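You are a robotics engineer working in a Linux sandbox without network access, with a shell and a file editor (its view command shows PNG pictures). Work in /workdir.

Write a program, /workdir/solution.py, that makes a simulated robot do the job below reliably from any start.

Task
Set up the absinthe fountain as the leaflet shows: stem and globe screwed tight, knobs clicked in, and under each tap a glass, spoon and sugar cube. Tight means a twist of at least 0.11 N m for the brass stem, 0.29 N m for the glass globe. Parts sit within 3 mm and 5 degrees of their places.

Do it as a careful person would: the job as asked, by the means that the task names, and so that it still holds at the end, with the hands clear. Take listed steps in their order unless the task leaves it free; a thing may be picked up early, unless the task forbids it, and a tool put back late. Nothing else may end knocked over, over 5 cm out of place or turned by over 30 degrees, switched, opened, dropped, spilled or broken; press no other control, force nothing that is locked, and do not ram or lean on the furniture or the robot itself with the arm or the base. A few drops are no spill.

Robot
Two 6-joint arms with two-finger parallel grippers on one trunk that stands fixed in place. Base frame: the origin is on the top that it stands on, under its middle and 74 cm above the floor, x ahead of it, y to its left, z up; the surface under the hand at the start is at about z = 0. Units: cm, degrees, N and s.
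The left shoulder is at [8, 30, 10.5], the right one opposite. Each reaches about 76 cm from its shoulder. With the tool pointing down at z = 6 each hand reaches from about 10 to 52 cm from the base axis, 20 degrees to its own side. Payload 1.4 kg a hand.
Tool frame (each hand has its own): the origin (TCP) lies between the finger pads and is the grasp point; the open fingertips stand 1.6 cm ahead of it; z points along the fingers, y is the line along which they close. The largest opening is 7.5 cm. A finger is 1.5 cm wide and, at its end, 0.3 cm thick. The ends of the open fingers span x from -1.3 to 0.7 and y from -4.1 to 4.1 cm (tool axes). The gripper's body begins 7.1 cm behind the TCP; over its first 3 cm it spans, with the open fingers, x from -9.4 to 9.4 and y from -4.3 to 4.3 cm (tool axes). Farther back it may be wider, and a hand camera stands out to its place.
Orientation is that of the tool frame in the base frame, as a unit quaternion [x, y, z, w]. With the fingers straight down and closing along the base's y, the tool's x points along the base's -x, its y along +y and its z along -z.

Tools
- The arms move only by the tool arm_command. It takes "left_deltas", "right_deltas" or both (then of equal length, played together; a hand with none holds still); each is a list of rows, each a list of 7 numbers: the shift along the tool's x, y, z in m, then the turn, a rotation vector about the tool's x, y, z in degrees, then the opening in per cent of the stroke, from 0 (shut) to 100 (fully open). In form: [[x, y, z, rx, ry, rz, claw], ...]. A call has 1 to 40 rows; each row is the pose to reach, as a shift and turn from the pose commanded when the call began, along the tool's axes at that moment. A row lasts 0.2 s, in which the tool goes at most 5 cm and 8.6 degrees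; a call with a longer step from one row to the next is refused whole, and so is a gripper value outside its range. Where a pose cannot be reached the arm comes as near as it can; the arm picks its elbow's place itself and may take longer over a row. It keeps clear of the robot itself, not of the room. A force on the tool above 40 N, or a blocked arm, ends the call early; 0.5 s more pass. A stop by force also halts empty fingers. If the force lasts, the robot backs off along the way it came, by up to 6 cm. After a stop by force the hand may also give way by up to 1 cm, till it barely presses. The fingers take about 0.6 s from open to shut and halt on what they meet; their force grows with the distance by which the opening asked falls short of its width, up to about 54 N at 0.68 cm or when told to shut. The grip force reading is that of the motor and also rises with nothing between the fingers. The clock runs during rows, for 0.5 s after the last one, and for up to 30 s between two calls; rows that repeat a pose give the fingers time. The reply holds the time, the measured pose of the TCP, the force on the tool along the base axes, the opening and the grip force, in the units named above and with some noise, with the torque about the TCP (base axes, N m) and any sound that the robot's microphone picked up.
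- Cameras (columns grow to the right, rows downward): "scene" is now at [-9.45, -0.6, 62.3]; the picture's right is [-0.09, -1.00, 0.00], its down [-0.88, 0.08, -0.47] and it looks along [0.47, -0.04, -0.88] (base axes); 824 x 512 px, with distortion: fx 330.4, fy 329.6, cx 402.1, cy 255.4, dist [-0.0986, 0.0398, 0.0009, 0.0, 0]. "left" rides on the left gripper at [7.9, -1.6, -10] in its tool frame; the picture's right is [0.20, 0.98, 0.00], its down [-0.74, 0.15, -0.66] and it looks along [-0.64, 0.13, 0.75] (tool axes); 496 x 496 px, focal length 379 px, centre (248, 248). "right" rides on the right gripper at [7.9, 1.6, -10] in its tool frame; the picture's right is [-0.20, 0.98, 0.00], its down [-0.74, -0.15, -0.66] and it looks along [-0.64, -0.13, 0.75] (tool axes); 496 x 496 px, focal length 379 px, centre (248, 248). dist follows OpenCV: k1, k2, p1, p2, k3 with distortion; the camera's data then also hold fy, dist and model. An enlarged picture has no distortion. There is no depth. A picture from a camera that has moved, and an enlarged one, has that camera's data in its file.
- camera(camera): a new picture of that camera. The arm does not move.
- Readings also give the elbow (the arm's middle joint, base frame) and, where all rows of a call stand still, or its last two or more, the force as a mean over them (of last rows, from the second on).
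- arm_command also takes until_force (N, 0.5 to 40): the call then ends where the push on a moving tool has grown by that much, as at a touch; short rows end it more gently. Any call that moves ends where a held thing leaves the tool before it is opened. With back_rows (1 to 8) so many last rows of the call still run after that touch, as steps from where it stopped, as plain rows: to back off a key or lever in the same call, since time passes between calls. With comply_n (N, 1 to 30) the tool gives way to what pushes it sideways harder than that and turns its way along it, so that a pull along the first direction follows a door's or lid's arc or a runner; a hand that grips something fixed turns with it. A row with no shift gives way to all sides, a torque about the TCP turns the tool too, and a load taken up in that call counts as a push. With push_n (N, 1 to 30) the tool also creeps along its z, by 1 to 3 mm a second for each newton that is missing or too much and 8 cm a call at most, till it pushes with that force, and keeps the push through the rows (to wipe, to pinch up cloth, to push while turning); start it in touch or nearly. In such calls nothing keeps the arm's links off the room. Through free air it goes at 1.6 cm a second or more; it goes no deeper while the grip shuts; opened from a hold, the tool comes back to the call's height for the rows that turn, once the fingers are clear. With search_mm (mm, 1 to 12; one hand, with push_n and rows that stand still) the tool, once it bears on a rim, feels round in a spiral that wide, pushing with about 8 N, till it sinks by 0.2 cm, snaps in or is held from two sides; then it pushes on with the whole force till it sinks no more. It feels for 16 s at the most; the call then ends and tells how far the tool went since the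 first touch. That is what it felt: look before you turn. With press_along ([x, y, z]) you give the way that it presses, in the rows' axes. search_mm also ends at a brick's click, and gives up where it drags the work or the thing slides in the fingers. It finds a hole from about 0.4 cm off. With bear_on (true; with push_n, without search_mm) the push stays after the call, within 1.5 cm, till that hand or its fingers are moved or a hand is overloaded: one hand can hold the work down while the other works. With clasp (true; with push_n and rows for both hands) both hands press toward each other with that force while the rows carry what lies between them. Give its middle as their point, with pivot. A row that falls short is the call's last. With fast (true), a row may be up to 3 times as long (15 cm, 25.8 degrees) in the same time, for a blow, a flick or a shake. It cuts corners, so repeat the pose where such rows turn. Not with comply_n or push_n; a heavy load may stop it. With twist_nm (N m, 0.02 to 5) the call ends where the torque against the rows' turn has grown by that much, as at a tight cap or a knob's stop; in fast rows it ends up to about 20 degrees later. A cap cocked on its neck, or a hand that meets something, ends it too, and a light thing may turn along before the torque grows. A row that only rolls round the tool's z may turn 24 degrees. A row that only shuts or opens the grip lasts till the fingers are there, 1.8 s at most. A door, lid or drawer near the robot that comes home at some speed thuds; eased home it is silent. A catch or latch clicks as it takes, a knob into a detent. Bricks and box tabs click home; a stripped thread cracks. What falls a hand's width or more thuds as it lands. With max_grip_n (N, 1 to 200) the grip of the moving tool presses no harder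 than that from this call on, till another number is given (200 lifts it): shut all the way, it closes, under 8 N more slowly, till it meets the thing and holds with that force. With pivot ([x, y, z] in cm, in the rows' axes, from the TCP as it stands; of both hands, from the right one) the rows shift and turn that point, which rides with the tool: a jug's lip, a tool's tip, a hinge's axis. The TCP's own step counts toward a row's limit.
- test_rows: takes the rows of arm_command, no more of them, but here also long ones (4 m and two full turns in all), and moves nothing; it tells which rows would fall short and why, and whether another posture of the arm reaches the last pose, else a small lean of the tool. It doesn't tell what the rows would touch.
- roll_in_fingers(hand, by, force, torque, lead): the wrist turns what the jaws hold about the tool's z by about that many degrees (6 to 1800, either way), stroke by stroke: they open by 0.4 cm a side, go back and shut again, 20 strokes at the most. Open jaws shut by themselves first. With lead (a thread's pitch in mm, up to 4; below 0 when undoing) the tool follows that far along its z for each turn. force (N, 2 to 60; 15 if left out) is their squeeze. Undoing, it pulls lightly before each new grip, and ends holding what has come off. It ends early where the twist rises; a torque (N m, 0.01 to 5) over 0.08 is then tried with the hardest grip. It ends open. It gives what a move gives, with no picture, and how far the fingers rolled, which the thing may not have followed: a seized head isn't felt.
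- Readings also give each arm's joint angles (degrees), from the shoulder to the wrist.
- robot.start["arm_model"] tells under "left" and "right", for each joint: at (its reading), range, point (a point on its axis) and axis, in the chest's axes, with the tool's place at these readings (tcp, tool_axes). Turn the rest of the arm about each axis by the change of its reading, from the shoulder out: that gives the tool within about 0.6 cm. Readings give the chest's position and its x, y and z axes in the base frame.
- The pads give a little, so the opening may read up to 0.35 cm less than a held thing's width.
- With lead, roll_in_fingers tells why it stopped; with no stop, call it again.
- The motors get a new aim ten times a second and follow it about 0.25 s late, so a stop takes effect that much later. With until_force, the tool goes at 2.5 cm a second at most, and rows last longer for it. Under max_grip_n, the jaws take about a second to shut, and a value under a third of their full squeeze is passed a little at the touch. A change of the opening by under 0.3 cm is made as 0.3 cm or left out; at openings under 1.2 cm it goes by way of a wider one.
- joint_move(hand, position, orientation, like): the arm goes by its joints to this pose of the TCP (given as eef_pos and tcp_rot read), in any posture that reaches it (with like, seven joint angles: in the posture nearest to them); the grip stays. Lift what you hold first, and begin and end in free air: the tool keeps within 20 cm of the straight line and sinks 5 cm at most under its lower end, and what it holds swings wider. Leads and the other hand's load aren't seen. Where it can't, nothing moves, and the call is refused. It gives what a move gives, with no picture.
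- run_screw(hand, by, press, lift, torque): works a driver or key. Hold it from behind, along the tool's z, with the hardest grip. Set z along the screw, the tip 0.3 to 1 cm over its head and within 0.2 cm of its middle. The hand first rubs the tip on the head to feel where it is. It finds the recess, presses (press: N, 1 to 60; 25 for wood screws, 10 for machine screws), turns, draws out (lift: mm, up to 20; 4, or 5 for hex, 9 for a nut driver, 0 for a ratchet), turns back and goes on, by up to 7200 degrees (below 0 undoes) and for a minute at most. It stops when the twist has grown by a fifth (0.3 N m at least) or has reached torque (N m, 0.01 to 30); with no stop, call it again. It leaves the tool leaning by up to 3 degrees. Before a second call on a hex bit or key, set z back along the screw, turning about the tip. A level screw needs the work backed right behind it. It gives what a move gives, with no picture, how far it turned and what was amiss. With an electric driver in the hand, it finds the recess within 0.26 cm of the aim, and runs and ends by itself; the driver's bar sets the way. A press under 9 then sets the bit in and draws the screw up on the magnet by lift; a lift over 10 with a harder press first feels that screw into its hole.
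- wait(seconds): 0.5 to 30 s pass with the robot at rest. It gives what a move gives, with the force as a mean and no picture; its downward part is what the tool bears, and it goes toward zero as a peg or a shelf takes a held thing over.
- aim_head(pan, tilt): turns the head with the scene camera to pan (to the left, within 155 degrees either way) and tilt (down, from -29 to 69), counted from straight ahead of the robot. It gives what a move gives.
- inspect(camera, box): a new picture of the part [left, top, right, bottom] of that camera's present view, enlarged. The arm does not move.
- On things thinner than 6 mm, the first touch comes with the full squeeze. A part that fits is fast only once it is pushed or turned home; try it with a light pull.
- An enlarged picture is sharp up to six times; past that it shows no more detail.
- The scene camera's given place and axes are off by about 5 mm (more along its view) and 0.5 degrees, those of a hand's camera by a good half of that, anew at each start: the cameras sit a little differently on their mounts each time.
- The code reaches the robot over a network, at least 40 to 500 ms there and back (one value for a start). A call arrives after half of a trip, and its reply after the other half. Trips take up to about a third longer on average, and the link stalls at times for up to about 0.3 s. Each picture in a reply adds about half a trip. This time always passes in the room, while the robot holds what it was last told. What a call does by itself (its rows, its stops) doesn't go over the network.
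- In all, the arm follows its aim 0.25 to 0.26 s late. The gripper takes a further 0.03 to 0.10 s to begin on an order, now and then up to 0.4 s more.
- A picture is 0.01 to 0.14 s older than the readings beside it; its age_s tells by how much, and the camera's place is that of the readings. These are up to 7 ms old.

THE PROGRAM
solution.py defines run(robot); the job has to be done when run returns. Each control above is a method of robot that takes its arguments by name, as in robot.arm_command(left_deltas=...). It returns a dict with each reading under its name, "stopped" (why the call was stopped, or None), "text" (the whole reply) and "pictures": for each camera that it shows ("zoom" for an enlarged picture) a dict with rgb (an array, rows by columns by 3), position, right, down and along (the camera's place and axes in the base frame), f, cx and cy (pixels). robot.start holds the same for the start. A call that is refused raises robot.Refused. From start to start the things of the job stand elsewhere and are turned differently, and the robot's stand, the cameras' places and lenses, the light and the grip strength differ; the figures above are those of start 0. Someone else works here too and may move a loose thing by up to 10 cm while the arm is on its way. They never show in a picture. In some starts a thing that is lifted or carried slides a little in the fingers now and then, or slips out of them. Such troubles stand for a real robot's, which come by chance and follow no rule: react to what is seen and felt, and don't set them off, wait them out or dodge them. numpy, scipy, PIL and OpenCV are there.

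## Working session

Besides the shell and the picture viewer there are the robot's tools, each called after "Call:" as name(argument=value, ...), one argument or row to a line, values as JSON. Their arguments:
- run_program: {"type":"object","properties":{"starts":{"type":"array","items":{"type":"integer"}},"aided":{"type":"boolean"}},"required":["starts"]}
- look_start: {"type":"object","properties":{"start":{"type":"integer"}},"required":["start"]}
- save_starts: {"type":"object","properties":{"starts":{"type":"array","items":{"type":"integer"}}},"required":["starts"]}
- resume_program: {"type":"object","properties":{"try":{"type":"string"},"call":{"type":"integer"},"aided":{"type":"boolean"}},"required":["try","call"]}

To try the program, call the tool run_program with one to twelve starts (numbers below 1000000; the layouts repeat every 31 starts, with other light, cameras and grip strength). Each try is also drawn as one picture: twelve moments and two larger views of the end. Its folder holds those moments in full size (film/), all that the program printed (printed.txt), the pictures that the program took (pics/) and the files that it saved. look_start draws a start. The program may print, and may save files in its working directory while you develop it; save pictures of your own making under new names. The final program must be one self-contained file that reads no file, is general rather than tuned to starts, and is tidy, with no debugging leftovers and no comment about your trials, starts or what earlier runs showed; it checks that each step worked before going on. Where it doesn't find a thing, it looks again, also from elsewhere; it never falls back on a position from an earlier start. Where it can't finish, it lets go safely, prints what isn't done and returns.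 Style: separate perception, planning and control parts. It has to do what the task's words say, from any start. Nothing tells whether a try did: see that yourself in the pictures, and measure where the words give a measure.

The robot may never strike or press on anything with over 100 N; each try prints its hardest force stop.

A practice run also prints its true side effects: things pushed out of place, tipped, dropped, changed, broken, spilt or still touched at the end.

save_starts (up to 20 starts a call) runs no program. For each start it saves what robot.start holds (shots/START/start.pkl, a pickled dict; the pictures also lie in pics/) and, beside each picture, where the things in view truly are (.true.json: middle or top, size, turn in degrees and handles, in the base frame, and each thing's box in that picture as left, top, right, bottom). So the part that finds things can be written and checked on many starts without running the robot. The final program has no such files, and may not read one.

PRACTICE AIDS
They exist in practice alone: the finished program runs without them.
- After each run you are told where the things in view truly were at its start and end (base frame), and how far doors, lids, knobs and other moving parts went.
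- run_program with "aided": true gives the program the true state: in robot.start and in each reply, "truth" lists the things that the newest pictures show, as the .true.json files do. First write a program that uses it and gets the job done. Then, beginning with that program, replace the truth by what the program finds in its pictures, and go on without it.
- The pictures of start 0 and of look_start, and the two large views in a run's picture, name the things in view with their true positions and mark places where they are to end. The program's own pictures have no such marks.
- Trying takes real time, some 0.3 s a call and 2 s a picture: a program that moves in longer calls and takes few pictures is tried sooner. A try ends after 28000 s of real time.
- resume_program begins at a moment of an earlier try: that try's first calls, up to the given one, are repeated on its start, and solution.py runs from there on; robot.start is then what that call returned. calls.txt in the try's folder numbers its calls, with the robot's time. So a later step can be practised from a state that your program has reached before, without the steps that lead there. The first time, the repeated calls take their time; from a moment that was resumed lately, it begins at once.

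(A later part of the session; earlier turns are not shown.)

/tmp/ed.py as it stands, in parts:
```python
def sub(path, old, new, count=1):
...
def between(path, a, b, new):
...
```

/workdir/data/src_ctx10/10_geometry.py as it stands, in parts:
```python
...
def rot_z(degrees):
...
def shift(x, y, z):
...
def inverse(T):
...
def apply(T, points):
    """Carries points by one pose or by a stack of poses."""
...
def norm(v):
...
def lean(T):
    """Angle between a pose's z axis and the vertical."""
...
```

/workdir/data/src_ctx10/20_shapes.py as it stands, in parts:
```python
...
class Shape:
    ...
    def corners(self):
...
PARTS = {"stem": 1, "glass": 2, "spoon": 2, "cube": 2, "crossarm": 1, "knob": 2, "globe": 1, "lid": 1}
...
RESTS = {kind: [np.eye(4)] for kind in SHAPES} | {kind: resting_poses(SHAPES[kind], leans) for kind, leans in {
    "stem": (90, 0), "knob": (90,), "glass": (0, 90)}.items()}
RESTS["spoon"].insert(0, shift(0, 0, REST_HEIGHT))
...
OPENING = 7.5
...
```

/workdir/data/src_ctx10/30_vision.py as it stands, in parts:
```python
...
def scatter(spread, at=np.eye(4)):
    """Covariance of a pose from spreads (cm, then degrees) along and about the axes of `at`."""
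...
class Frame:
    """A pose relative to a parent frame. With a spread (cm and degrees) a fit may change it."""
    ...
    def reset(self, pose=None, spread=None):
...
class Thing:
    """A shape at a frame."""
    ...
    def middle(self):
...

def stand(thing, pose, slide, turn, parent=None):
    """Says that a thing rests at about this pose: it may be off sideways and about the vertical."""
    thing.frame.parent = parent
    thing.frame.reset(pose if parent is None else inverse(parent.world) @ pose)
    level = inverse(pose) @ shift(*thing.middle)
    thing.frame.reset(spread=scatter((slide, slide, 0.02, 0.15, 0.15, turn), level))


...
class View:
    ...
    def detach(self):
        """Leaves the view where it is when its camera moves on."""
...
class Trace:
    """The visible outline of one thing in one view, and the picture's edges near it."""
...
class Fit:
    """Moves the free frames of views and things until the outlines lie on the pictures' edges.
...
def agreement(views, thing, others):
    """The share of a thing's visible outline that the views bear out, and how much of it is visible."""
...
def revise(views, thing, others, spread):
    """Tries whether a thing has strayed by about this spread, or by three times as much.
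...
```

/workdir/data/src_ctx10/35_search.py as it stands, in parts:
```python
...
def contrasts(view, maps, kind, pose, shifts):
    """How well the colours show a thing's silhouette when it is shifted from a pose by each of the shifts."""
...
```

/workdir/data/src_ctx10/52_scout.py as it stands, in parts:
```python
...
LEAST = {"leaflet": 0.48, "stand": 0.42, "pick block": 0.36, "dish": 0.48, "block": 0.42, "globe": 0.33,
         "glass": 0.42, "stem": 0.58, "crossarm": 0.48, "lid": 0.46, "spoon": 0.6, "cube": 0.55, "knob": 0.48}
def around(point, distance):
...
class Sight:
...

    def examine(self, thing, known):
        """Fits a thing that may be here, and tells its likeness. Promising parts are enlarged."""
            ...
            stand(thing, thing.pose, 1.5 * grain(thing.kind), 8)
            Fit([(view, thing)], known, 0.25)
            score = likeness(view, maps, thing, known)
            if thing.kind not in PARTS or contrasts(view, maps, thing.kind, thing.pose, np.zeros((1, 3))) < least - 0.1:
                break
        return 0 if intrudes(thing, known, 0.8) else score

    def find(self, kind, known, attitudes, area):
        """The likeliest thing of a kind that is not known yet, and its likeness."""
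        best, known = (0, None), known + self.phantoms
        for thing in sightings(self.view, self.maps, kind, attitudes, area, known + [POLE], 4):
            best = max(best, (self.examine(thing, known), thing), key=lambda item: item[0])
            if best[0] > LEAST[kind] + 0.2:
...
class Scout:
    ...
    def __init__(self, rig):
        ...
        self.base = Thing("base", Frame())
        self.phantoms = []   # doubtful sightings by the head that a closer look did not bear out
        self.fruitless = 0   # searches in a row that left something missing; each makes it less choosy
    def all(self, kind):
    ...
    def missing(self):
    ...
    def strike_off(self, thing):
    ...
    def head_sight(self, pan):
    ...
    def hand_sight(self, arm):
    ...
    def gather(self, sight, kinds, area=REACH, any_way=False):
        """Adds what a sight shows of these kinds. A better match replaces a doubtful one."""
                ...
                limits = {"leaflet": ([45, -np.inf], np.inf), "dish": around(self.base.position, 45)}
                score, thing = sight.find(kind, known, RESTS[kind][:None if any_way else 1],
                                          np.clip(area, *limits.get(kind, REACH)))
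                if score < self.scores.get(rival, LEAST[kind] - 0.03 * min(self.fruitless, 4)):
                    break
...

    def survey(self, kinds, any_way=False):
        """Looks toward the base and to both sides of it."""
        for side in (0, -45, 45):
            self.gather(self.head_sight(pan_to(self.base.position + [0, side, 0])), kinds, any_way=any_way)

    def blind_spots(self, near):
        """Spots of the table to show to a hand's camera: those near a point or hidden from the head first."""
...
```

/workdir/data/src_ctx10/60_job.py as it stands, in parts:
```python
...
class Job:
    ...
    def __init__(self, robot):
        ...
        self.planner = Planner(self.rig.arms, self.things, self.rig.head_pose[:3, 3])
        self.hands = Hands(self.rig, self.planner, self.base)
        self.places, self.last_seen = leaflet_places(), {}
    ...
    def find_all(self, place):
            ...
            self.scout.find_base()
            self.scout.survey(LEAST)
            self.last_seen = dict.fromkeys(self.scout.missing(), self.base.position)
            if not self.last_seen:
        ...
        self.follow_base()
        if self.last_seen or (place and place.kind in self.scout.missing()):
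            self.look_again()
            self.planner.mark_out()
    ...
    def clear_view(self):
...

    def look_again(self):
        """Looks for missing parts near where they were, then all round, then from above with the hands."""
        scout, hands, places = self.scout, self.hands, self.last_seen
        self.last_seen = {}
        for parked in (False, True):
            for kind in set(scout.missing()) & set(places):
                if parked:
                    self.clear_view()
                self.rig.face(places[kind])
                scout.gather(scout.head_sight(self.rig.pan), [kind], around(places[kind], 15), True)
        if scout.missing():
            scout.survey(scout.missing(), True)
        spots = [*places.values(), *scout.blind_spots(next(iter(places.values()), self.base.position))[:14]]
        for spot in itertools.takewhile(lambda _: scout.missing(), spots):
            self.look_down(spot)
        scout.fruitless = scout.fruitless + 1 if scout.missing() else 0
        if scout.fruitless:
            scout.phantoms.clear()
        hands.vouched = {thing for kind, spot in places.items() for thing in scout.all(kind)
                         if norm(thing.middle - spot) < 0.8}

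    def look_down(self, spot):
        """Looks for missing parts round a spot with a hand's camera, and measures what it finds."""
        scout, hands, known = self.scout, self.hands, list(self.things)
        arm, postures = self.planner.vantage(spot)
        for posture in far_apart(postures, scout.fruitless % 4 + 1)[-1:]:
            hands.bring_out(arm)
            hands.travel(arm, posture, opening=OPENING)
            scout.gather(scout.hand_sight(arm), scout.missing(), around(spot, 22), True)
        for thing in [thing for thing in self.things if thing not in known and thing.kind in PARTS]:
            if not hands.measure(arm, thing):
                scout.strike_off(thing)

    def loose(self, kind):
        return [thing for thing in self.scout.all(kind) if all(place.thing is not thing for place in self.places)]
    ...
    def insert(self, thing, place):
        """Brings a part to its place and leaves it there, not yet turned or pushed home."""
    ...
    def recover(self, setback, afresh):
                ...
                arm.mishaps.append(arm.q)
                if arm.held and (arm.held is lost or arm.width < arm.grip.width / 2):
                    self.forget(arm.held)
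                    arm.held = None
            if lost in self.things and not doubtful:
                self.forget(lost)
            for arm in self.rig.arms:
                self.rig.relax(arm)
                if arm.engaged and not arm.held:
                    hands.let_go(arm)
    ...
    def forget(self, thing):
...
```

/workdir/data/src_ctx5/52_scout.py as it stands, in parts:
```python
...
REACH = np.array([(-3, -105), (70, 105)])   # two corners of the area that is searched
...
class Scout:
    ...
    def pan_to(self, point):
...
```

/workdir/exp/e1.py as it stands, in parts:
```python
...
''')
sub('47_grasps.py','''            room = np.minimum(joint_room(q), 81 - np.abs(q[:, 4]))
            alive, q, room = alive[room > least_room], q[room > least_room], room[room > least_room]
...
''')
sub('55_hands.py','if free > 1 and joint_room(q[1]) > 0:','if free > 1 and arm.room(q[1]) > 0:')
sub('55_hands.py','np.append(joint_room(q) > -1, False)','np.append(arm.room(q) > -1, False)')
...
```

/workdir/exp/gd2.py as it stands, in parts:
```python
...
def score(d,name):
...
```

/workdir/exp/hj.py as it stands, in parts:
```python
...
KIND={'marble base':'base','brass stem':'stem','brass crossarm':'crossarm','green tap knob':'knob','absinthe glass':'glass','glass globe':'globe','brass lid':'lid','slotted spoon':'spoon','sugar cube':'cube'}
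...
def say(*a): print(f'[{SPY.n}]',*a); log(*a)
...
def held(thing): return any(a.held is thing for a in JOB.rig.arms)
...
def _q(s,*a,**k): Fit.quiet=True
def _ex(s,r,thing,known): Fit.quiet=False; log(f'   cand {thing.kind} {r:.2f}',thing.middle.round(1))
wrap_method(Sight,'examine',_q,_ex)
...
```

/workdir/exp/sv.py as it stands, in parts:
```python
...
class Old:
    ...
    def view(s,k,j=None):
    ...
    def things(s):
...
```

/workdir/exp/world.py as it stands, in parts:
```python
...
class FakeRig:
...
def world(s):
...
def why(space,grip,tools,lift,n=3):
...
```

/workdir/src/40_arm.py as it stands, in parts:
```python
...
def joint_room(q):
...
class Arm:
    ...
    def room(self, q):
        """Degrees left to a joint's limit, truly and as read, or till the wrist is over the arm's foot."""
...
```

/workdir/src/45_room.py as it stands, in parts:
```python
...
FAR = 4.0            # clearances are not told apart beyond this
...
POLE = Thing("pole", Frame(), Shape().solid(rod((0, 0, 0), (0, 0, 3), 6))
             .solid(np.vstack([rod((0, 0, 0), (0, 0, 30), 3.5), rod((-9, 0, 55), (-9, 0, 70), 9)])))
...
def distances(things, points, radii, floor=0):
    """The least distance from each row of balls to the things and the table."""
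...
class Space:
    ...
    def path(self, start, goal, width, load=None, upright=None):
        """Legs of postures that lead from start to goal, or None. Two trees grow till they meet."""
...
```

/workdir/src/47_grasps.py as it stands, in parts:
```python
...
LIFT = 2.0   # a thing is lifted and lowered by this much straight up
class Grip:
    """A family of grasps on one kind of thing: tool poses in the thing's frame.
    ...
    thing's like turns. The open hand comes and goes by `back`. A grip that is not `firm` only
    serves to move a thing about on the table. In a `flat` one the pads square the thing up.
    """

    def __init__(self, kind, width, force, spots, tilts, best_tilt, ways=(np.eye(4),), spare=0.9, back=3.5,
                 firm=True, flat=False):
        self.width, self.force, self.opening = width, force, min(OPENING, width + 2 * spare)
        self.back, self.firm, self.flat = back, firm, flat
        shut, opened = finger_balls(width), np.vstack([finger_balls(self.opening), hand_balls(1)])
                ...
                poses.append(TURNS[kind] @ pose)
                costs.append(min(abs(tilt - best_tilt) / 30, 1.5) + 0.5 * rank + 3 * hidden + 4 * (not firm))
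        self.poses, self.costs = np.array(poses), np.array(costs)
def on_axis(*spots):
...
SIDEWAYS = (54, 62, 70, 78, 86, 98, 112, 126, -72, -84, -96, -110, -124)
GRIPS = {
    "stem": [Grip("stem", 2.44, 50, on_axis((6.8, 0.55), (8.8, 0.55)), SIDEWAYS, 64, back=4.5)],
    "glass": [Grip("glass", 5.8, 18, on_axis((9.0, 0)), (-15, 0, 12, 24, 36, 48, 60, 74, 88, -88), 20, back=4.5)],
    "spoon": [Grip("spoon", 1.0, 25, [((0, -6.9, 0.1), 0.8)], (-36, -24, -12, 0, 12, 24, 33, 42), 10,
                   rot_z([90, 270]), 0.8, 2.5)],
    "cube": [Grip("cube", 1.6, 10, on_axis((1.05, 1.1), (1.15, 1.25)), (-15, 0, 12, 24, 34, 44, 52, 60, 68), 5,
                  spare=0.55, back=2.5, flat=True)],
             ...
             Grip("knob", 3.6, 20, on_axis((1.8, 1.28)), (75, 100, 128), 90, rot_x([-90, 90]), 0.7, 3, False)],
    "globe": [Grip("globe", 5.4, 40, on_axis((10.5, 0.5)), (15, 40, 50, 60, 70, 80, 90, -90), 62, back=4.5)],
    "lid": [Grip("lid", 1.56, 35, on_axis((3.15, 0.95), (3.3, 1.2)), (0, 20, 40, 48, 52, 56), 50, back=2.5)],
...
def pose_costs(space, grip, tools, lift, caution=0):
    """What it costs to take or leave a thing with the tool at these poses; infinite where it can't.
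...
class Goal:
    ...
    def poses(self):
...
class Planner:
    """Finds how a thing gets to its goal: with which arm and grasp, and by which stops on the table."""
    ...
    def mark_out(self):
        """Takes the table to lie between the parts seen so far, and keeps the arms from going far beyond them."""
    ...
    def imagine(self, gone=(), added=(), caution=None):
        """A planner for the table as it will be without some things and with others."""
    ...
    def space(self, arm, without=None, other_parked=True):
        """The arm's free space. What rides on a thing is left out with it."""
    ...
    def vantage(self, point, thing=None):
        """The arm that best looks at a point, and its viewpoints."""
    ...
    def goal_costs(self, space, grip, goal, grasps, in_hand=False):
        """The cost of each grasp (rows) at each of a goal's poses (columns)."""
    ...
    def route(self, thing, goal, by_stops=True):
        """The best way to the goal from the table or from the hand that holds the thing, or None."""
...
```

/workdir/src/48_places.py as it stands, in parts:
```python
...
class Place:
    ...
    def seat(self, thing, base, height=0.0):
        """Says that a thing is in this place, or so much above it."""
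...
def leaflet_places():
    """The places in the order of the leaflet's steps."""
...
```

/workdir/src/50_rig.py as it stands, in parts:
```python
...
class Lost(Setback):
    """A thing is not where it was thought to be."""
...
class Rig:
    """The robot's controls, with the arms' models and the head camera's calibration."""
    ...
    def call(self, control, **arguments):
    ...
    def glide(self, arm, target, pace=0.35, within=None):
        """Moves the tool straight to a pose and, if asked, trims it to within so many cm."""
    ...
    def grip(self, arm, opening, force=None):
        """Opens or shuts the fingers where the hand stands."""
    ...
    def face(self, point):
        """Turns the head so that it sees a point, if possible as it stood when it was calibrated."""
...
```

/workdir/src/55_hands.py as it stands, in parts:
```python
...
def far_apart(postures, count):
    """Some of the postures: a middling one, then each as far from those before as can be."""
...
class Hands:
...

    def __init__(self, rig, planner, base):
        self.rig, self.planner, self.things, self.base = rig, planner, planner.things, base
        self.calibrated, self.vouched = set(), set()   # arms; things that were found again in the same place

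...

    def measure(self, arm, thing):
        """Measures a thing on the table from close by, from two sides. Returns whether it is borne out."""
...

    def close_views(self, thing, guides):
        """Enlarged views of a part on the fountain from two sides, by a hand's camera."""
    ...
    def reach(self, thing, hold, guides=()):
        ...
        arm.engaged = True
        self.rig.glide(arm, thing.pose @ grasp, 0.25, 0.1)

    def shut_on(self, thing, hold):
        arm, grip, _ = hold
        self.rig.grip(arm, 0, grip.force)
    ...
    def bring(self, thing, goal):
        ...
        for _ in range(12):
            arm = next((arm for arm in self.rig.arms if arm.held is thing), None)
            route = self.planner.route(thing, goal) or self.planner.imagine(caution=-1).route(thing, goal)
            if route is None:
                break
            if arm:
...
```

```bash
cd /workdir && cat > exp/e2.py <<'EOF'
import sys; sys.path.insert(0,'exp')
from ed import *
sub('20_shapes.py','''"stem": (90, 0), "knob": (90,), "glass": (0, 90)}.items()}''','''"stem": (90, 0), "knob": (90,), "glass": (0, 90), "globe": (0, 60, 85, 120)}.items()}''')
sub('30_vision.py','''def stand(thing, pose, slide, turn, parent=None):
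    """Says that a thing rests at about this pose: it may be off sideways and about the vertical."""
    thing.frame.parent = parent
    thing.frame.reset(pose if parent is None else inverse(parent.world) @ pose)
    level = inverse(pose) @ shift(*thing.middle)
    thing.frame.reset(spread=scatter((slide, slide, 0.02, 0.15, 0.15, turn), level))
''','''def level_scatter(thing, spread):
    """Covariance of a thing's pose from spreads along and about the room's axes through its middle."""
    return scatter(spread, inverse(thing.pose) @ shift(*thing.middle))


def stand(thing, pose, slide, turn):
    """Says that a thing rests at about this pose: it may be off sideways and about the vertical."""
    thing.frame.parent = None
    thing.frame.reset(pose)
    thing.frame.reset(spread=level_scatter(thing, (slide, slide, 0.02, 0.15, 0.15, turn)))


def askew(thing):
    """Covariance of the pose of a thing that may have fallen and lie aslant on something."""
    return level_scatter(thing, (0.4, 0.4, 0.45, 4, 4, 3))
''')
# scout
sub('52_scout.py','''    def examine(self, thing, known):''','''    def examine(self, thing, known, any_way):''')
sub('52_scout.py','''            Fit([(view, thing)], known, 0.25)
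''','''            Fit([(view, thing)], known, 0.25)
            if close and any_way:
                revise([view], thing, known, askew(thing))
''')
sub('52_scout.py','''    def find(self, kind, known, attitudes, area):''','''    def find(self, kind, known, area, any_way):''')
sub('52_scout.py','''        best, known = (0, None), known + self.phantoms
''','''        best, known, attitudes = (0, None), known + self.phantoms, RESTS[kind][:None if any_way else 1]
''')
sub('52_scout.py','(self.examine(thing, known), thing)','(self.examine(thing, known, any_way), thing)')
sub('52_scout.py','''                score, thing = sight.find(kind, known, RESTS[kind][:None if any_way else 1],
                                          np.clip(area, *limits.get(kind, REACH)))
''','''                score, thing = sight.find(kind, known, np.clip(area, *limits.get(kind, REACH)), any_way)
''')
sub('52_scout.py','''    def survey(self, kinds, any_way=False):
        """Looks toward the base and to both sides of it."""
        for side in (0, -45, 45):
            self.gather(self.head_sight(pan_to(self.base.position + [0, side, 0])), kinds, any_way=any_way)
''','''    def survey(self):
        """Sights toward the base and to both sides of it."""
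        return (self.head_sight(pan_to(self.base.position + [0, side, 0])) for side in (0, -45, 45))

    def strayed(self):
        """A tall part that the head shows to be gone from where it stood on the table, or None."""
        tall = [thing for thing in self.things if thing.kind in ("glass", "globe") and thing.frame.parent is None]
        sight = tall and self.head_sight(self.rig.home_pan)
        for thing in tall:
            pose = thing.pose
            if Trace(sight.view, thing, self.things).visible > 0.8 and all(
                    score() < 0.6 * self.scores[thing] for score in (
                        lambda: contrasts(sight.view, sight.maps, thing.kind, pose, np.zeros((1, 3)))[0],
                        lambda: sight.examine(Thing(thing.kind, Frame(pose)), [t for t in self.things if t is not thing], False))):
                return thing
''')
# job
sub('60_job.py','''            self.scout.survey(LEAST)
''','''            for sight in self.scout.survey():
                self.scout.gather(sight, LEAST)
''')
sub('60_job.py','''        if self.last_seen or (place and place.kind in self.scout.missing()):
''','''        if any(arm.held for arm in self.rig.arms):
            return
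        if self.last_seen or (place and place.kind in self.scout.missing()):
''')
between('60_job.py','    def look_again(self):','    def loose(self, kind):','''    def look_again(self):
        """Looks for missing parts near where they were, then all round, then from above with the hands."""
        scout, hands, places = self.scout, self.hands, self.last_seen
        self.last_seen = {}
        for parked in (False, True):
            for kind in [kind for kind in scout.missing() if kind in places]:
                if parked:
                    self.clear_view()
                self.rig.face(places[kind])
                self.search(scout.head_sight(self.rig.pan), around(places[kind], 15))
        for sight in scout.survey() if scout.missing() else ():
            self.search(sight, REACH)
        spots = [*places.values(), *scout.blind_spots(next(iter(places.values()), self.base.position))[:14]]
        for spot in itertools.takewhile(lambda _: scout.missing(), spots):
            arm, postures = self.planner.vantage(spot)
            for posture in far_apart(postures, scout.fruitless % 4 + 1)[-1:]:
                hands.bring_out(arm)
                hands.travel(arm, posture, opening=OPENING)
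                self.search(scout.hand_sight(arm), around(spot, 22))
        scout.fruitless = scout.fruitless + 1 if scout.missing() else 0
        if scout.fruitless:
            scout.phantoms.clear()
        hands.vouched = {thing for kind, spot in places.items() for thing in scout.all(kind)
                         if norm(thing.middle - spot) < 0.8}

    def search(self, sight, area):
        """Takes in the missing parts that a sight shows, lying any way, if a close look bears them out."""
        scout, known = self.scout, list(self.things)
        scout.gather(sight, scout.missing(), area, True)
        for thing in [thing for thing in self.things if thing not in known and thing.kind in PARTS]:
            if self.hands.measure(thing) < 0.4 - 0.05 * scout.fruitless:
                scout.strike_off(thing)

''')
between('55_hands.py','    def measure(self, arm, thing):','    def close_views(self','''    def measure(self, thing):
        """Measures a thing on the table from two sides. Returns how well the hand's views bear it out."""
        arm, postures = self.planner.vantage(thing.middle, thing)
        self.bring_out(arm)
        stand(thing, thing.pose, 2, 8)
        by_head, by_hand = [], []
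        for posture in far_apart(postures[:15], 2):
            self.travel(arm, posture, opening=OPENING)
            *by_head, view = self.views(arm, thing.corners())
            self.look(arm, [thing], by_head + [view])
            by_hand.append(view.detach())
        revise(by_hand + by_head, thing, self.things, askew(thing))
        borne, seen = agreement(by_hand, thing, self.things)
        return borne if seen > 0.3 else 1

''')
# grips
sub('47_grasps.py','''    serves to move a thing about on the table. In a `flat` one the pads square the thing up.
''','''    serves to move a thing about on the table. In a `flat` one the pads square the thing up. For a
    thin thing the fingertips go farther by `press`, to bear on what it lies on.
''')
sub('47_grasps.py','''firm=True, flat=False):''','''firm=True, flat=False, press=0):''')
sub('47_grasps.py','''self.back, self.firm, self.flat = back, firm, flat''','''self.back, self.firm, self.flat, self.press = back, firm, flat, press''')
sub('47_grasps.py','''+ 4 * (not firm))''','''+ 4 * (not firm) + 20 * press)''')
sub('47_grasps.py','''                   rot_z([90, 270]), 0.8, 2.5)],''','''                   rot_z([90, 270]), 0.8, 2.5),
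              Grip("spoon", 1.0, 25, [((0, -6.9, 0.1), depth) for depth in (1.3, 1.65, 1.75)], (-12, 0, 12), 0,
                   rot_z([90, 270]), 0.8, 2.5, press=0.35)],''')
sub('47_grasps.py','(-15, 0, 12, 24, 36, 48, 60, 74, 88, -88)','(-15, 0, 12, 24, 36, 48, 60, 74, 88, -60, -74, -88)')
sub('55_hands.py','''        self.rig.glide(arm, thing.pose @ grasp, 0.25, 0.1)
''','''        self.rig.glide(arm, thing.pose @ grasp, 0.25, 0.1)
        if grip.press:
            self.rig.glide(arm, thing.pose @ grasp @ shift(0, 0, grip.press), 0.15)
''')
sub('60_job.py','''                if arm.held and (arm.held is lost or arm.width < arm.grip.width / 2):
                    self.forget(arm.held)
                    arm.held = None
            if lost in self.things and not doubtful:
''','''                if arm.held and (arm.held is lost or arm.width < arm.grip.width / 2):
                    lost, arm.held = arm.held, None
                    doubtful = [place for place in self.places if place.thing is None and place.kind == lost.kind
                                and norm(self.base.pose @ place.pose[:, 3] - lost.pose[:, 3]) < 1.5]
                    for place in doubtful:
                        place.seat(lost, self.base)
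            if lost in self.things and not doubtful:
''')
EOF
python exp/e2.py && grep -n "stand(" src/*.py | grep -v "def " | cut -c1-150; cat exp/world.py
```

```text
src/52_scout.py:43:            stand(thing, thing.pose, 1.5 * grain(thing.kind), 8)
src/52_scout.py:119:            stand(rest, pose @ shift(0, -1, -REST_HEIGHT) @ rot_z(90), 0.4, 3)
src/52_scout.py:145:        stand(base, pose, 0.01, 0.03)
src/52_scout.py:151:        stand(base, pose, 2, 5)
src/52_scout.py:158:        stand(self.base, shift(*self.base.position[:2], 0) @ rot_z(heading(self.base.pose[:3, 0])), 0.01, 0.03)
src/55_hands.py:58:            stand(landmark, landmark.pose, 0.3, 3)
src/55_hands.py:96:        stand(thing, thing.pose, 2, 8)
src/55_hands.py:170:            stand(thing, thing.pose, 0.4, 5)
src/55_hands.py:253:            stand(arm.held, arm.held.pose if pose is None else pose, 0.25, 4)
src/60_job.py:221:        stand(base, base.pose, 0.3, 2)
from dev import *
KIND.update({'small wooden block':'block','spoon rest':'rest','sugar dish':'dish','pick block':'pick block'})
class FakeRig:
    def __init__(s):
        s.arms=[Arm('left',1),Arm('right',-1)]; s.head_pose=shift(-9,0,62)
        for a in s.arms:
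            a.q=PARKED.copy(); a.reading=a.as_read(a.q); a.width=7.5; a.frame.reset(a.present())
    def other(s,a): return s.arms[a is s.arms[0]]
def world(s):
    truth=pickle.load(open(f'/workdir/data/survey{s}.pkl','rb'))[0]; things=[]
    for t in truth:
        k=KIND.get(t['name']); c=np.array(t['centre'])
        if k is None: continue
        if k in('stem','knob'): T=shift(*c)@rot_z(t['yaw'])@rot_y(t['tilt'])@shift(0,0,-t['size'][2]/2)
        else: T=shift(c[0],c[1],t['foot_top_z'][0])@rot_z(t['yaw'])@shift(0,2.38*(k=='spoon'),0)
        th=Thing(k,Frame()); stand(th,T,.1,1); things.append(th)
    b=[t.position[1] for t in things if t.kind=='block']
    things.append(Thing('leaflet',Frame(shift(53,(b[0] if b else -71.5)+22.5,0))))
    return things
def goals(base,flip=0):
    R=rot_z(flip); top=BOSS_TOP+STEM_COLLAR
    g=[('stem',shift(0,0,STUD_TOP),6,shift(0,0,BOSS_TOP))]
    for x in(-1,1): g.append(('glass',shift(x*RING_X,0,SLAB_TOP),0,None))
    for x in(-1,1): g.append(('spoon',R@shift(x*RING_X,0,SLAB_TOP+GLASS_HEIGHT),0,None))
    for x in(-1,1): g.append(('cube',shift(x*RING_X,0,SLAB_TOP+GLASS_HEIGHT+.2),0,None))
    g.append(('crossarm',shift(0,0,top),0,None))
    for x in(-1,1): g.append(('knob',shift(x*SOCKET_X,0,top+SOCKET_TOP-KNOB_PIN),0,None))
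    g.append(('globe',shift(0,0,BOSS_TOP+STEM_TOP),4,shift(0,0,top+3)))
    g.append(('lid',shift(0,0,top+3+GLOBE_HEIGHT-LID_PLUG),0,None))
    return g
top=BOSS_TOP+STEM_COLLAR
def goals(flip=0):
    g=[('stem',shift(0,0,4.35),2.3)]
    for x in(-1,1): g.append(('glass',shift(x*RING_X,0,SLAB_TOP),2))
    for x in(-1,1): g.append(('spoon',shift(x*RING_X,0,SLAB_TOP+GLASS_HEIGHT)@rot_z(flip),1.5))
    for x in(-1,1): g.append(('cube',shift(x*RING_X,0,SLAB_TOP+GLASS_HEIGHT+.2),1.5))
    g.append(('crossarm',shift(0,0,top),5.3))
    for x in(-1,1): g.append(('knob',shift(x*SOCKET_X,0,top+SOCKET_TOP-KNOB_PIN),2.6))
    g.append(('globe',shift(0,0,top+3.3),2))
    g.append(('lid',shift(0,0,top+3+GLOBE_HEIGHT-LID_PLUG),2))
    return g
def why(space,grip,tools,lift,n=3):
    arm=space.arm; rows=[]; sh=tools.shape[:2]; tools=tools.reshape(-1,4,4); st=[(0,0,grip.opening),(0,lift,grip.width),(grip.back,0,grip.opening)]
    qs=[arm.solve(shift(0,0,u)@tools@shift(0,0,-b)) for b,u,w in st]
    room=np.min([np.minimum(joint_room(q),80-np.abs(np.nan_to_num(q[:,4]))) for q in qs],0)
    ok=np.flatnonzero(room>1.6)
    if not len(ok): i=room.argmax(); print('    ',arm.name,'ik only: room %.1f'%room[i],divmod(i,sh[1]),[q[i].round() for q in qs]); return
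    g=np.array([space.clearance(q[ok],s[2]) for q,s in zip(qs,st)])
    for k in np.argsort(-g.min(0))[:n]:
        i=ok[k]; j=g[:,k].argmin(); fr=[(Space(arm,[t]).clearance(qs[j][i],st[j][2])[0],t.kind) for t in space.things]; own=Space(arm,[]).clearance(qs[j][i],st[j][2])[0]
        print('    ',arm.name,divmod(int(i),sh[1]),'room %.1f'%room[i],g[:,k],qs[j][i].round(),'own %.2f'%own,[(round(a,1),b) for a,b in fr if a<own-1e-3 and a<.6])
def table_of(things):
    pts=np.array([t.position[:2] for t in things if t.kind in GRIPS or t.kind in('base','block','rest','dish')]); h=ConvexHull(pts).equations
    g=np.array(list(itertools.product(np.arange(14,52,4.),np.arange(-100,100,4.))))
    return g[(g@h[:,:2].T+h[:,2]).max(1)<3]
def goal_of(base,kind,P,lift):
    t=TURNS[kind]
    if kind=='lid': return Goal([P@shift(0,0,2.8*np.sin(np.radians(l)))@t@rot_y(-l) for l in(0,6,12)],base,lift,np.repeat([0,2,5],36))
    return Goal(P@t,base,lift)
```

```bash
cd /workdir && cat > exp/e3.py <<'EOF'
import sys; sys.path.insert(0,'exp')
from ed import *
between('52_scout.py','    def strayed(self):','    def blind_spots(self','''    def keep_watch(self):
        """Makes sure that the tall parts on the table, which an arm could knock over, have not been moved."""
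        tall = [thing for thing in self.all("glass") + self.all("globe") if thing.frame.parent is None]
        sight = tall and self.head_sight(self.rig.home_pan)
        for thing in tall:
            others = [other for other in self.things if other is not thing]
            if Trace(sight.view, thing, others).visible > 0.8:
                score = sight.examine(Thing(thing.kind, Frame(thing.pose)), others, False)
                if score < 0.5 * self.watched.get(thing, 0):
                    raise Lost(thing)
                self.watched[thing] = score

''')
sub('52_scout.py','''        self.phantoms = []   # doubtful''','''        self.watched = {}    # how plainly the head last saw each tall part
        self.phantoms = []   # doubtful''')
sub('55_hands.py','''    def __init__(self, rig, planner, base):
        self.rig, self.planner, self.things, self.base = rig, planner, planner.things, base
''','''    def __init__(self, rig, planner, scout):
        self.rig, self.planner, self.scout = rig, planner, scout
        self.things, self.base = scout.things, scout.base
''')
sub('55_hands.py','''            arm = next((arm for arm in self.rig.arms if arm.held is thing), None)
''','''            arm = next((arm for arm in self.rig.arms if arm.held is thing), None)
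            if arm is None:
                self.scout.keep_watch()
''')
sub('60_job.py','Hands(self.rig, self.planner, self.base)','Hands(self.rig, self.planner, self.scout)')
sub('/workdir/exp/hj.py','def _ex(s,r,thing,known):','def _ex(s,r,thing,known,any_way):')
sub('/workdir/exp/world.py','np.minimum(joint_room(q),80','np.minimum(arm.room(q),80')
EOF
python exp/e3.py && cat > exp/feas5.py <<'EOF'
"""feasibility of picking up dropped things"""
from world import *
seed=int(sys.argv[1]); rng=np.random.default_rng(seed); kinds=sys.argv[2].split(',')
for s in map(int,sys.argv[3:] or range(16)):
  out=[]; t0=time.time()
  for spec in kinds:
    kind,att=spec.split(':'); att=int(att)
    rig=FakeRig(); things=world(s); base=things[0]
    PL=Planner(rig.arms,things,np.array([-9,0,62.])); PL.mark_out(); places=leaflet_places()
    for p in places:
        if p.kind==kind: break
        loose=[t for t in things if t.kind==p.kind and all(q.thing is not t for q in places)]
        if loose: p.seat(loose[0],base)
    th=next((t for t in things if t.kind==kind),None)
    if th is None: continue
    home=th.middle.copy()
    for k in range(200):
        th.frame.reset(shift(*(home[:2]+rng.normal(0,5,2)),0)@rot_z(rng.uniform(0,360))@RESTS[kind][att])
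        others=[t for t in things if t is not th]+[POLE]+[a.pedestal for a in rig.arms]
        if distances(others,apply(th.pose,th.shape.skin)[None],np.zeros(len(th.shape.skin)),-FAR)[0]>0.05: break
    pos=th.middle.round(); txt=''
    goal=p.goal(base)
    for i in range(5):
        r=PL.route(th,goal) or PL.imagine(caution=-1).route(th,goal)
        if r is None:
            first=min(pose_costs(PL.space(a,th),g,th.pose@g.poses,LIFT,-1).min() for a in rig.arms for g in GRIPS[kind])
            txt+='!!!'+('pick' if np.isinf(first) else 'chain')+str(pos[:2])
            if os.environ.get('WHY'):
                for a in rig.arms:
                    g=GRIPS[kind][-1]; why(PL.space(a,th),g,th.pose@g.poses,LIFT)
            break
        cost,(arm,grip,grasp),where=r; txt+=arm.name[0]+'%d'%round(180-lean(grasp))
        if where is goal: break
        c=PL.goal_costs(PL.space(arm,th),grip,where,grasp[None],True)[0]; th.frame.reset(where.poses[c.argmin()])
    out.append(f'{spec}:{txt}')
  print('%2d'%s,*out,'%.1fs'%(time.time()-t0),flush=True)
EOF
./py - <<'EOF'
from dev import *
for k in ('globe','glass'): print(k,[round(lean(r),1) for r in RESTS[k]])
print([ (len(g.poses), g.costs.round(1)) for g in GRIPS['spoon']+GRIPS['glass']])
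EOF
./py exp/feas5.py 1 glass:1,spoon:1,globe:1,globe:2,globe:3 
```

```text
globe [0.0, 59.3, 93.1, 113.3]
glass [0.0, 87.7]
[(15, array([1.5, 2.5, 1.1, 2.1, 0.7, 1.7, 0.3, 1.5, 0.1, 2. , 0.5, 2.3, 0.8, 2.6, 1.1])), (18, array([8.8, 7.4, 8.4, 7. , 8.8, 7.4, 9.3, 7.9, 8.9, 7.5, 9.3, 7.9, 9.8, 8.4, 9.4, 8. , 9.8, 8.4])), (12, array([1.2, 0.7, 0.3, 0.1, 0.5, 0.9, 1.3, 1.5, 1.5, 1.5, 1.5, 1.5]))]
 0 glass:1:!!!pick[28. 41.] spoon:1:r0r12 globe:1:l60 globe:2:l60 globe:3:l80 0.7s
 1 glass:1:l60l24 spoon:1:r12l33 globe:1:l70 globe:2:l60 globe:3:!!!pick[49. 11.] 1.5s
 2 glass:1:l60 spoon:1:l12l12 globe:1:l60 globe:2:l60 globe:3:!!!pick[50. 42.] 0.7s
 3 glass:1:l74 spoon:1:!!!pick[ 40. -23.] globe:1:l70 globe:2:r60 globe:3:!!!pick[44. 11.] 0.5s
 4 glass:1:r88r60 spoon:1:r12r12 globe:1:l60 globe:2:l80 globe:3:l80 1.5s
 5 glass:1:!!!pick[20. 21.] spoon:1:!!!pick[33. 14.] globe:1:l60 globe:2:l70 globe:3:!!!pick[48. 60.] 0.5s
 6 glass:1:r60l24 spoon:1:!!!pick[34. 15.] globe:1:l60 globe:2:!!!pick[40. 55.] globe:3:l90 1.2s
 7 glass:1:r74 spoon:1:r0r36 globe:1:l70 globe:2:l80 globe:3:r80 0.6s
 8 glass:1:r88l74 spoon:1:!!!pick[37. 15.] globe:1:l40 globe:2:l80 globe:3:!!!pick[41. 44.] 1.3s
 9 glass:1:r60r24 spoon:1:l12r33l0 globe:1:l60 globe:2:!!!pick[26. 22.] globe:3:!!!pick[31. 15.] 1.8s
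10 glass:1:l74 spoon:1:!!!pick[ 37. -14.] globe:1:l70 globe:2:l90 globe:3:!!!pick[22. 33.] 0.5s
11 glass:1:r74r48 spoon:1:r12 globe:1:r60 globe:2:r80 globe:3:!!!pick[ 27. -27.] 0.8s
12 glass:1:l88 spoon:1:r12r24 globe:1:r50 globe:2:l70 globe:3:l90 0.7s
13 glass:1:l60l12 spoon:1:!!!pick[38. 19.] globe:1:l80r70 globe:2:!!!pick[29. 57.] globe:3:!!!pick[25. 58.] 1.4s
14 glass:1:!!!pick[30. 26.] spoon:1:!!!pick[ 41. -11.] globe:1:l70 globe:2:l80 globe:3:l80 0.5s
15 glass:1:!!!pick[42. 27.] spoon:1:!!!pick[ 39. -17.] globe:1:l60 globe:2:l60 globe:3:r80 0.5s
```

```bash
cd /workdir && WHY=1 ./py exp/feas5.py 1 glass:1,spoon:1,globe:2,globe:3 0 3 5 6 8 10 14 15 | cut -c1-200
```

```text
     left (8, 3) room 5.5 [-2.19 -1.59  0.61] [ 20.  29.  97.  72. -25. -37.] own -0.50 [(np.float64(-2.2), 'pick block')]
     left (8, 1) room 18.5 [-2.24 -2.17 -0.82] [ 27.  18. 106.  59.  -9. -25.] own 0.60 [(np.float64(-2.2), 'pick block')]
     left (8, 35) room 26.9 [-2.62 -2.62 -1.65] [ 37.  13. 114.  51.  10. -15.] own 0.60 [(np.float64(0.5), 'pick block'), (np.float64(-2.6), 'pick block')]
     right ik only: room -14.2 (np.int64(7), np.int64(0)) [array([70., 80., 14., 99., -4., 17.]), array([ 70.,  79.,  14., 100.,  -4.,  17.]), array([ 69.,  78.,  14., 102.,  -4.,  17.])]
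 0 glass:1:!!!pick[28. 41.] spoon:1:r0r12 globe:2:l60 globe:3:l80 0.7s
     left ik only: room -14.2 (np.int64(2), np.int64(0)) [array([-68.,  75.,  14.,  91.,   0.,   8.]), array([-68.,  74.,  14.,  93.,   0.,   8.]), array([-68.,  73.,  14.,  93.,   0.,   8.])]
     right (6, 0) room 30.4 [-0.18  0.25  0.78] [  3.   0. 133.  49. -12.  78.] own 0.08 [(np.float64(-0.2), 'base')]
     right (12, 0) room 30.4 [-0.19  0.35  0.88] [  3.   0. 133.  49. -12.  78.] own 0.18 [(np.float64(-0.2), 'base')]
     right (0, 0) room 30.3 [-0.26 -0.04  0.48] [  3.   1. 134.  48. -12.  78.] own -0.26 []
     left ik only: room -15.7 (np.int64(6), np.int64(35)) [array([-15.,  63.,  26.,  93.,  10.,  -4.]), array([-15.,  67.,  14., 101.,  10.,  -4.]), array([-14.,  65.,  14., 104.,  10.,  -3.])]
     right (6, 5) room 16.3 [-0.89 -0.04  0.79] [ 35.  61.  48.  31. -34.  60.] own 0.85 [(np.float64(-0.9), 'leaflet')]
     right (6, 6) room 35.6 [-1.45 -0.59  0.03] [ 34.  56.  65.   9. -39.  66.] own 0.61 [(np.float64(-1.4), 'leaflet')]
     right (6, 7) room 33.4 [-1.77 -1.2  -1.26] [ 33.  56.  76. -14. -43.  73.] own 0.46 [(np.float64(-0.1), 'crossarm'), (np.float64(-0.3), 'knob'), (np.float64(-1.8), 'leaflet')]
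 3 glass:1:l74 spoon:1:!!!pick[ 29. -25.] globe:2:!!!pick[44. 16.] globe:3:l90 0.6s
     left (7, 0) room 21.4 [ 0.08 -0.12  0.21] [-51.  17. 109.  53. -12.  97.] own 2.08 [(np.float64(-0.1), 'glass')]
     left (13, 0) room 21.5 [ 0.17 -0.12  0.21] [-51.  17. 109.  53. -12.  97.] own 2.18 [(np.float64(-0.1), 'glass')]
     left (1, 0) room 21.3 [-0.26 -0.12  0.21] [-51.  19. 112.  48. -12.  97.] own -0.26 []
     right (16, 0) room 23.9 [-1.73 -1.9  -1.46] [54. 47. 58. 64.  4. 21.] own 2.13 [(np.float64(-1.9), 'glass')]
     right (4, 0) room 24.6 [-1.64 -1.98 -1.9 ] [54. 47. 59. 63.  4. 21.] own 1.69 [(np.float64(-2.0), 'glass')]
     right (10, 0) room 24.0 [-1.71 -2.   -1.56] [54. 47. 58. 64.  4. 21.] own 2.03 [(np.float64(-2.0), 'glass')]
     left (4, 31) room 5.6 [-3.65 -1.05 -1.77] [ 16.  45.  95.  66. -62. 112.] own -3.65 []
     right ik only: room -14.2 (np.int64(0), np.int64(5)) [array([ 71., 104.,  14., -41.,  16., 130.]), array([ 71., 102.,  14., -40.,  16., 130.]), array([ 72., 106.,  14., -43.,  17., 130.])]
 5 glass:1:l74 spoon:1:!!!pick[37. 11.] globe:2:l60 globe:3:!!!pick[39. 61.] 0.6s
     left (12, 0) room 14.1 [-0.85  0.18  0.65] [-26.  37.  83.  68.   9. -45.] own 0.18 [(np.float64(-0.8), 'base'), (np.float64(0.0), 'glass')]
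     left (6, 0) room 14.3 [-0.87  0.08  0.55] [-26.  37.  83.  68.   9. -45.] own 0.08 [(np.float64(-0.9), 'base'), (np.float64(-0.1), 'glass')]
     left (0, 0) room 15.1 [-0.91 -0.26  0.21] [-26.  37.  84.  67.   9. -45.] own -0.26 [(np.float64(-0.9), 'base'), (np.float64(-0.4), 'glass')]
     right (4, 0) room 19.2 [-1.02 -0.43 -0.6 ] [53. 52. 54. 64.  7. 32.] own -0.31 [(np.float64(-1.0), 'base'), (np.float64(-0.9), 'glass')]
     right (10, 0) room 18.6 [-1.03 -0.25 -0.73] [53. 52. 53. 65.  7. 32.] own 0.03 [(np.float64(-1.0), 'base'), (np.float64(-0.6), 'glass')]
     right (16, 0) room 18.4 [-1.12 -0.23 -0.76] [53. 52. 53. 65.  7. 33.] own 0.13 [(np.float64(-1.1), 'base'), (np.float64(-0.5), 'glass')]
     left ik only: room -1.6 (np.int64(5), np.int64(29)) [array([  6.,  44., 105.,  62., -73., 120.]), array([  6.,  41., 105.,  66., -73., 120.]), array([ -1.,  49.,  97.,  82., -69., 103.])]
     right ik only: room -14.2 (np.int64(0), np.int64(4)) [array([ 75., 104.,  14., -47.,  51., 128.]), array([ 75., 103.,  14., -45.,  51., 128.]), array([ 78., 106.,  14., -49.,  54., 127.])]
 6 glass:1:l74 spoon:1:!!!pick[40. 11.] globe:2:l60 globe:3:!!!pick[43. 53.] 0.5s
     left (14, 0) room 24.2 [-2.42 -2.32 -1.82] [-45.  29.  92.  59.  -0. -13.] own 0.26 [(np.float64(-1.0), 'base'), (np.float64(-2.4), 'glass'), (np.float64(0.2), 'stem')]
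     left (8, 0) room 24.4 [-2.52 -2.42 -1.92] [-45.  30.  92.  58.  -0. -13.] own 0.16 [(np.float64(-1.1), 'base'), (np.float64(-2.5), 'glass')]
     left (4, 0) room 41.0 [-2.59 -1.8  -1.56] [-46.  19. 108.  42.  -3. -14.] own -0.31 [(np.float64(-1.0), 'base'), (np.float64(-2.6), 'glass')]
     right (13, 0) room 19.8 [-1.07  0.06  0.46] [ 67.  39.  80.  63.  12. -81.] own 0.18 [(np.float64(-1.1), 'base'), (np.float64(0.0), 'glass'), (np.float64(0.1), 'stem')]
     right (7, 0) room 20.0 [-1.09 -0.04  0.41] [ 66.  39.  80.  63.  12. -81.] own 0.08 [(np.float64(-1.1), 'base'), (np.float64(-0.1), 'glass')]
     right (9, 0) room 20.3 [-1.09 -0.87 -0.87] [ 62.  36.  81.  63.  -0. -86.] own 0.16 [(np.float64(-1.1), 'base'), (np.float64(-0.8), 'glass'), (np.float64(-1.1), 'stem')]
 8 glass:1:r60l24 spoon:1:!!!pick[34.  2.] globe:2:l80 globe:3:l90 1.4s
     left (3, 0) room 12.4 [-0.89 -0.31 -0.08] [-44.  48.  61.  70.  -0. -91.] own -0.19 [(np.float64(-0.9), 'base')]
     left (15, 0) room 11.3 [-0.99 -0.07 -0.14] [-44.  48.  61.  71.  -0. -91.] own 0.26 [(np.float64(-1.0), 'base'), (np.float64(0.2), 'glass')]
     left (13, 0) room 12.8 [-1.07  0.06  0.51] [-39.  49.  62.  70.  12. -86.] own 0.18 [(np.float64(-1.1), 'base'), (np.float64(0.1), 'glass')]
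     right (3, 0) room 18.9 [-0.89 -0.31 -0.08] [39. 40. 76. 64. -0. -8.] own -0.19 [(np.float64(-0.9), 'base'), (np.float64(-0.7), 'glass')]
     right (15, 0) room 18.0 [-0.99 -0.07 -0.14] [39. 40. 75. 65. -0. -8.] own 0.26 [(np.float64(-1.0), 'base'), (np.float64(-0.5), 'glass')]
     right (9, 0) room 18.2 [-1.08 -0.06 -0.14] [39. 40. 76. 65. -0. -8.] own 0.16 [(np.float64(-1.1), 'base'), (np.float64(-0.5), 'glass')]
     left (6, 2) room 3.0 [-0.53  0.76  1.33] [ 73. -11. 136.  75.   0. -81.] own -0.53 []
     left (5, 2) room 3.7 [-0.72  0.63  1.08] [ 82.  -8. 137.  74.   7. -73.] own -0.72 []
     left (6, 1) room 6.4 [-0.88  0.45  1.96] [ 75. -22. 141.  71.   1. -80.] own -0.88 []
     right (5, 26) room 9.0 [-5.83 -5.8  -6.37] [  98.   82.   60.  -66.   42. -101.] own -6.37 []
     right (5, 27) room 19.0 [-5.71 -5.73 -7.01] [ 99.  72.  67. -50.  44. -94.] own -7.01 []
     right (6, 29) room 25.5 [-6.89 -7.06 -6.38] [ 93.  65.  54.  -6.  27. -82.] own -5.57 [(np.float64(-7.1), 'link'), (np.float64(-6.9), 'pedestal')]
10 glass:1:l74 spoon:1:!!!pick[34. -9.] globe:2:!!!pick[18. 38.] globe:3:l90 0.7s
     left (13, 0) room 16.5 [-1.07 -0.    0.09] [-32.  41.  76.  66.  12. -74.] own 0.18 [(np.float64(-1.1), 'base'), (np.float64(0.0), 'glass')]
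     left (7, 0) room 16.7 [-1.09 -0.04  0.  ] [-32.  41.  76.  66.  12. -74.] own 0.08 [(np.float64(-1.1), 'base'), (np.float64(-0.1), 'glass')]
     left (1, 0) room 17.4 [-1.11 -0.38 -0.26] [-32.  41.  76.  65.  12. -74.] own -0.26 [(np.float64(-1.1), 'base'), (np.float64(-0.4), 'glass')]
     right (15, 0) room 5.9 [-1.75 -1.74 -1.74] [45. 54. 50. 76.  0.  3.] own 0.26 [(np.float64(-1.0), 'base'), (np.float64(-1.7), 'stem'), (np.float64(-0.4), 'glass')]
     right (9, 0) room 6.2 [-1.75 -1.74 -1.74] [45. 54. 50. 76.  0.  3.] own 0.16 [(np.float64(-1.1), 'base'), (np.float64(-1.7), 'stem'), (np.float64(-0.5), 'glass')]
     right (3, 0) room 7.1 [-1.75 -1.75 -1.74] [45. 54. 51. 75.  0.  3.] own -0.19 [(np.float64(-0.9), 'base'), (np.float64(-1.7), 'stem'), (np.float64(-0.6), 'glass')]
     left (2, 3) room 5.5 [0.34 0.17 0.81] [-45. -32. 166.   3. -32. 110.] own 2.79 [(np.float64(0.2), 'spoon')]
     left (3, 3) room 2.8 [1.2  0.12 1.12] [-36. -37. 162.  14. -17. 115.] own 3.50 [(np.float64(0.1), 'spoon')]
     left (2, 2) room 8.3 [ 1.17 -0.1   0.17] [-47. -26. 160.  13. -36. 110.] own 3.48 [(np.float64(-0.1), 'spoon')]
     right (2, 30) room 2.4 [-1.67 -0.32 -0.96] [  65.   38.  117.  -45.   -7. -115.] own -1.58 [(np.float64(-1.7), 'base')]
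     right (2, 29) room 9.6 [-1.98 -0.93 -1.45] [  64.   42.  119.  -57.  -11. -108.] own -1.98 []
     right (3, 29) room 6.8 [-1.78 -1.78 -2.54] [  57.   33.  128.  -53.  -27. -111.] own -0.13 [(np.float64(-1.4), 'base'), (np.float64(-0.7), 'glass'), (np.float64(-0.7), 'spoon'), (np.float64(-2.5)
     left (5, 2) room 7.6 [ 0.    0.91 -0.04] [-36.  46.  68.  80. -36.  37.] own 3.50 [(np.float64(0.4), 'glass'), (np.float64(-0.0), 'spoon')]
     left (6, 1) room 5.6 [ 1.05  1.01 -0.18] [-31.  44.  63.  82. -23.  44.] own 3.50 [(np.float64(-0.2), 'spoon')]
     left (4, 3) room 5.1 [-1.63  0.39 -1.41] [-36.  50.  77.  70. -50.  32.] own -1.63 []
     right (6, 9) room 4.7 [-6.2  -3.93 -6.2 ] [ 61.  65.  94. -69.  47. 113.] own -6.20 []
     right (4, 8) room 2.5 [-6.27 -4.43 -6.21] [ 54.  62. 101. -72.  17. 115.] own -6.27 []
     right (5, 9) room 2.6 [-6.62 -5.33 -6.93] [ 62.  64. 107. -85.  38. 110.] own -6.93 []
14 glass:1:r60 spoon:1:!!!pick[34. -2.] globe:2:!!!pick[36. 24.] globe:3:!!!pick[43. 25.] 1.0s
15 glass:1:l74 spoon:1:r12 globe:2:l80 globe:3:l80 0.3s
```

```bash
cd /workdir && cat > exp/e4.py <<'EOF'
import sys; sys.path.insert(0,'exp')
from ed import *
between('47_grasps.py','    "glass": [Grip("glass", 5.8','    "cube": [Grip','''    "glass": [Grip("glass", 5.8, 18, on_axis((9.0, 0)), (-15, 0, 12, 24, 36, 48, 60, 74, 88, -60, -74, -88), 20,
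                   back=4.5),
              Grip("glass", 4.2, 18, on_axis((5.5, 0.3)), (75, 95, 115, -85, -105), 90, spare=1.2, back=4.5, firm=False)],
    "spoon": [Grip("spoon", 1.0, 25, [((0, -6.9, 0.1), 0.8)], (-36, -24, -12, 0, 12, 24, 33, 42), 10, ACROSS, 0.8, 2.5),
              *(Grip("spoon", width, 25, [((0, y, 0.1), depth) for depth in (1.3, 1.75)], (-12, 0, 12), 0, ACROSS,
                     0.7, 2.5, press=0.35) for width, y in ((1.0, -6.9), (3.3, 0)))],
''')
sub('47_grasps.py','''GRIPS = {''','''ACROSS = rot_z([90, 270])
GRIPS = {''')
sub('47_grasps.py','(15, 40, 50, 60, 70, 80, 90, -90), 62','(15, 40, 50, 60, 70, 80, 90, -70, -90), 62')
EOF
python exp/e4.py && ./py exp/feas5.py 1 glass:1,spoon:1,globe:1,globe:2 && cat > exp/drop.py <<'EOF'

# ---- drop test ----
DROPPED=collections.Counter(); DROP_RNG=None; CARRYING=[False]
DROPS={'stem':1,'glass':2,'spoon':2,'cube':1,'crossarm':1,'knob':1,'globe':1,'lid':1}
_carry=Hands.carry
def carry(s,arm,goal):
    global DROP_RNG
    DROP_RNG=DROP_RNG or np.random.default_rng(int(abs(arm.q.sum())*1000))
    k=arm.held.kind; n=sum(p.kind==k and p.done for p in JOB.places)
    CARRYING[0]=DROPPED[k]<=n and DROPPED[k]<DROPS.get(k,0)
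    try: return _carry(s,arm,goal)
    finally: CARRYING[0]=False
Hands.carry=carry
_rows=Rig.rows
def rows(s,arm,postures,openings=None,touching=False,**k):
    if CARRYING[0] and len(postures)>8:
        CARRYING[0]=False; th=arm.held; DROPPED[th.kind]+=1; n=min(int(DROP_RNG.integers(4,8)),len(postures)-2); z0=th.middle
        _rows(s,arm,postures[:n+1],[0]*(n-1)+[min(7.5,arm.width+1.5)]*2)
        s.call('wait',seconds=1.0); s.call('camera',camera='scene')
        c=sorted([(norm((t['centre']-th.middle)[:2]),i,t) for i,t in enumerate(SPY.truth) if KIND.get(t['name'])==th.kind])
        say('DROP',th.kind,'row',n,'from',z0.round(1),'at',th.middle.round(1),'->',*[f"{t['centre']} tilt {t['tilt']}" for _,_,t in c[:1]])
        raise Lost(th)
    return _rows(s,arm,postures,openings,touching,**k)
Rig.rows=rows
EOF
python build.py exp/hj.py exp/drop.py && python -c "import solution"
```

```text
 0 glass:1:l115r60 spoon:1:r0r12 globe:1:l60 globe:2:l60 1.8s
 1 glass:1:l60 spoon:1:r0 globe:1:l70 globe:2:l60 0.4s
 2 glass:1:l60 spoon:1:!!!pick[48. -1.] globe:1:l60 globe:2:l70 0.4s
 3 glass:1:l74 spoon:1:!!!pick[ 38. -14.] globe:1:r60 globe:2:r70 0.5s
 4 glass:1:r74 spoon:1:r12r12 globe:1:r60 globe:2:l60 0.7s
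 5 glass:1:l74 spoon:1:!!!pick[33. 13.] globe:1:l80 globe:2:l60 0.4s
 6 glass:1:!!!pick[ 1. 17.] spoon:1:l12 globe:1:l60 globe:2:!!!pick[51. 59.] 0.4s
 7 glass:1:l88l74 spoon:1:!!!pick[ 37. -26.] globe:1:r60 globe:2:r60 1.5s
 8 glass:1:l48 spoon:1:!!!pick[33.  6.] globe:1:l60 globe:2:l70l60 1.0s
 9 glass:1:r48r24 spoon:1:r12r33l0 globe:1:l60 globe:2:l60 2.3s
10 glass:1:l115l74 spoon:1:r0r24 globe:1:r80 globe:2:l80 1.9s
11 glass:1:r74r48 spoon:1:!!!pick[ 49. -59.] globe:1:l60r60 globe:2:r80 2.0s
12 glass:1:l60 spoon:1:!!!pick[36. -6.] globe:1:l60 globe:2:r90 0.5s
13 glass:1:l60l12 spoon:1:l12l12 globe:1:l90r70 globe:2:l90r70 2.6s
14 glass:1:l60 spoon:1:!!!pick[ 38. -11.] globe:1:l60 globe:2:l80 0.4s
15 glass:1:l95l74 spoon:1:!!!pick[ 33. -16.] globe:1:l60 globe:2:l60 1.4s
```

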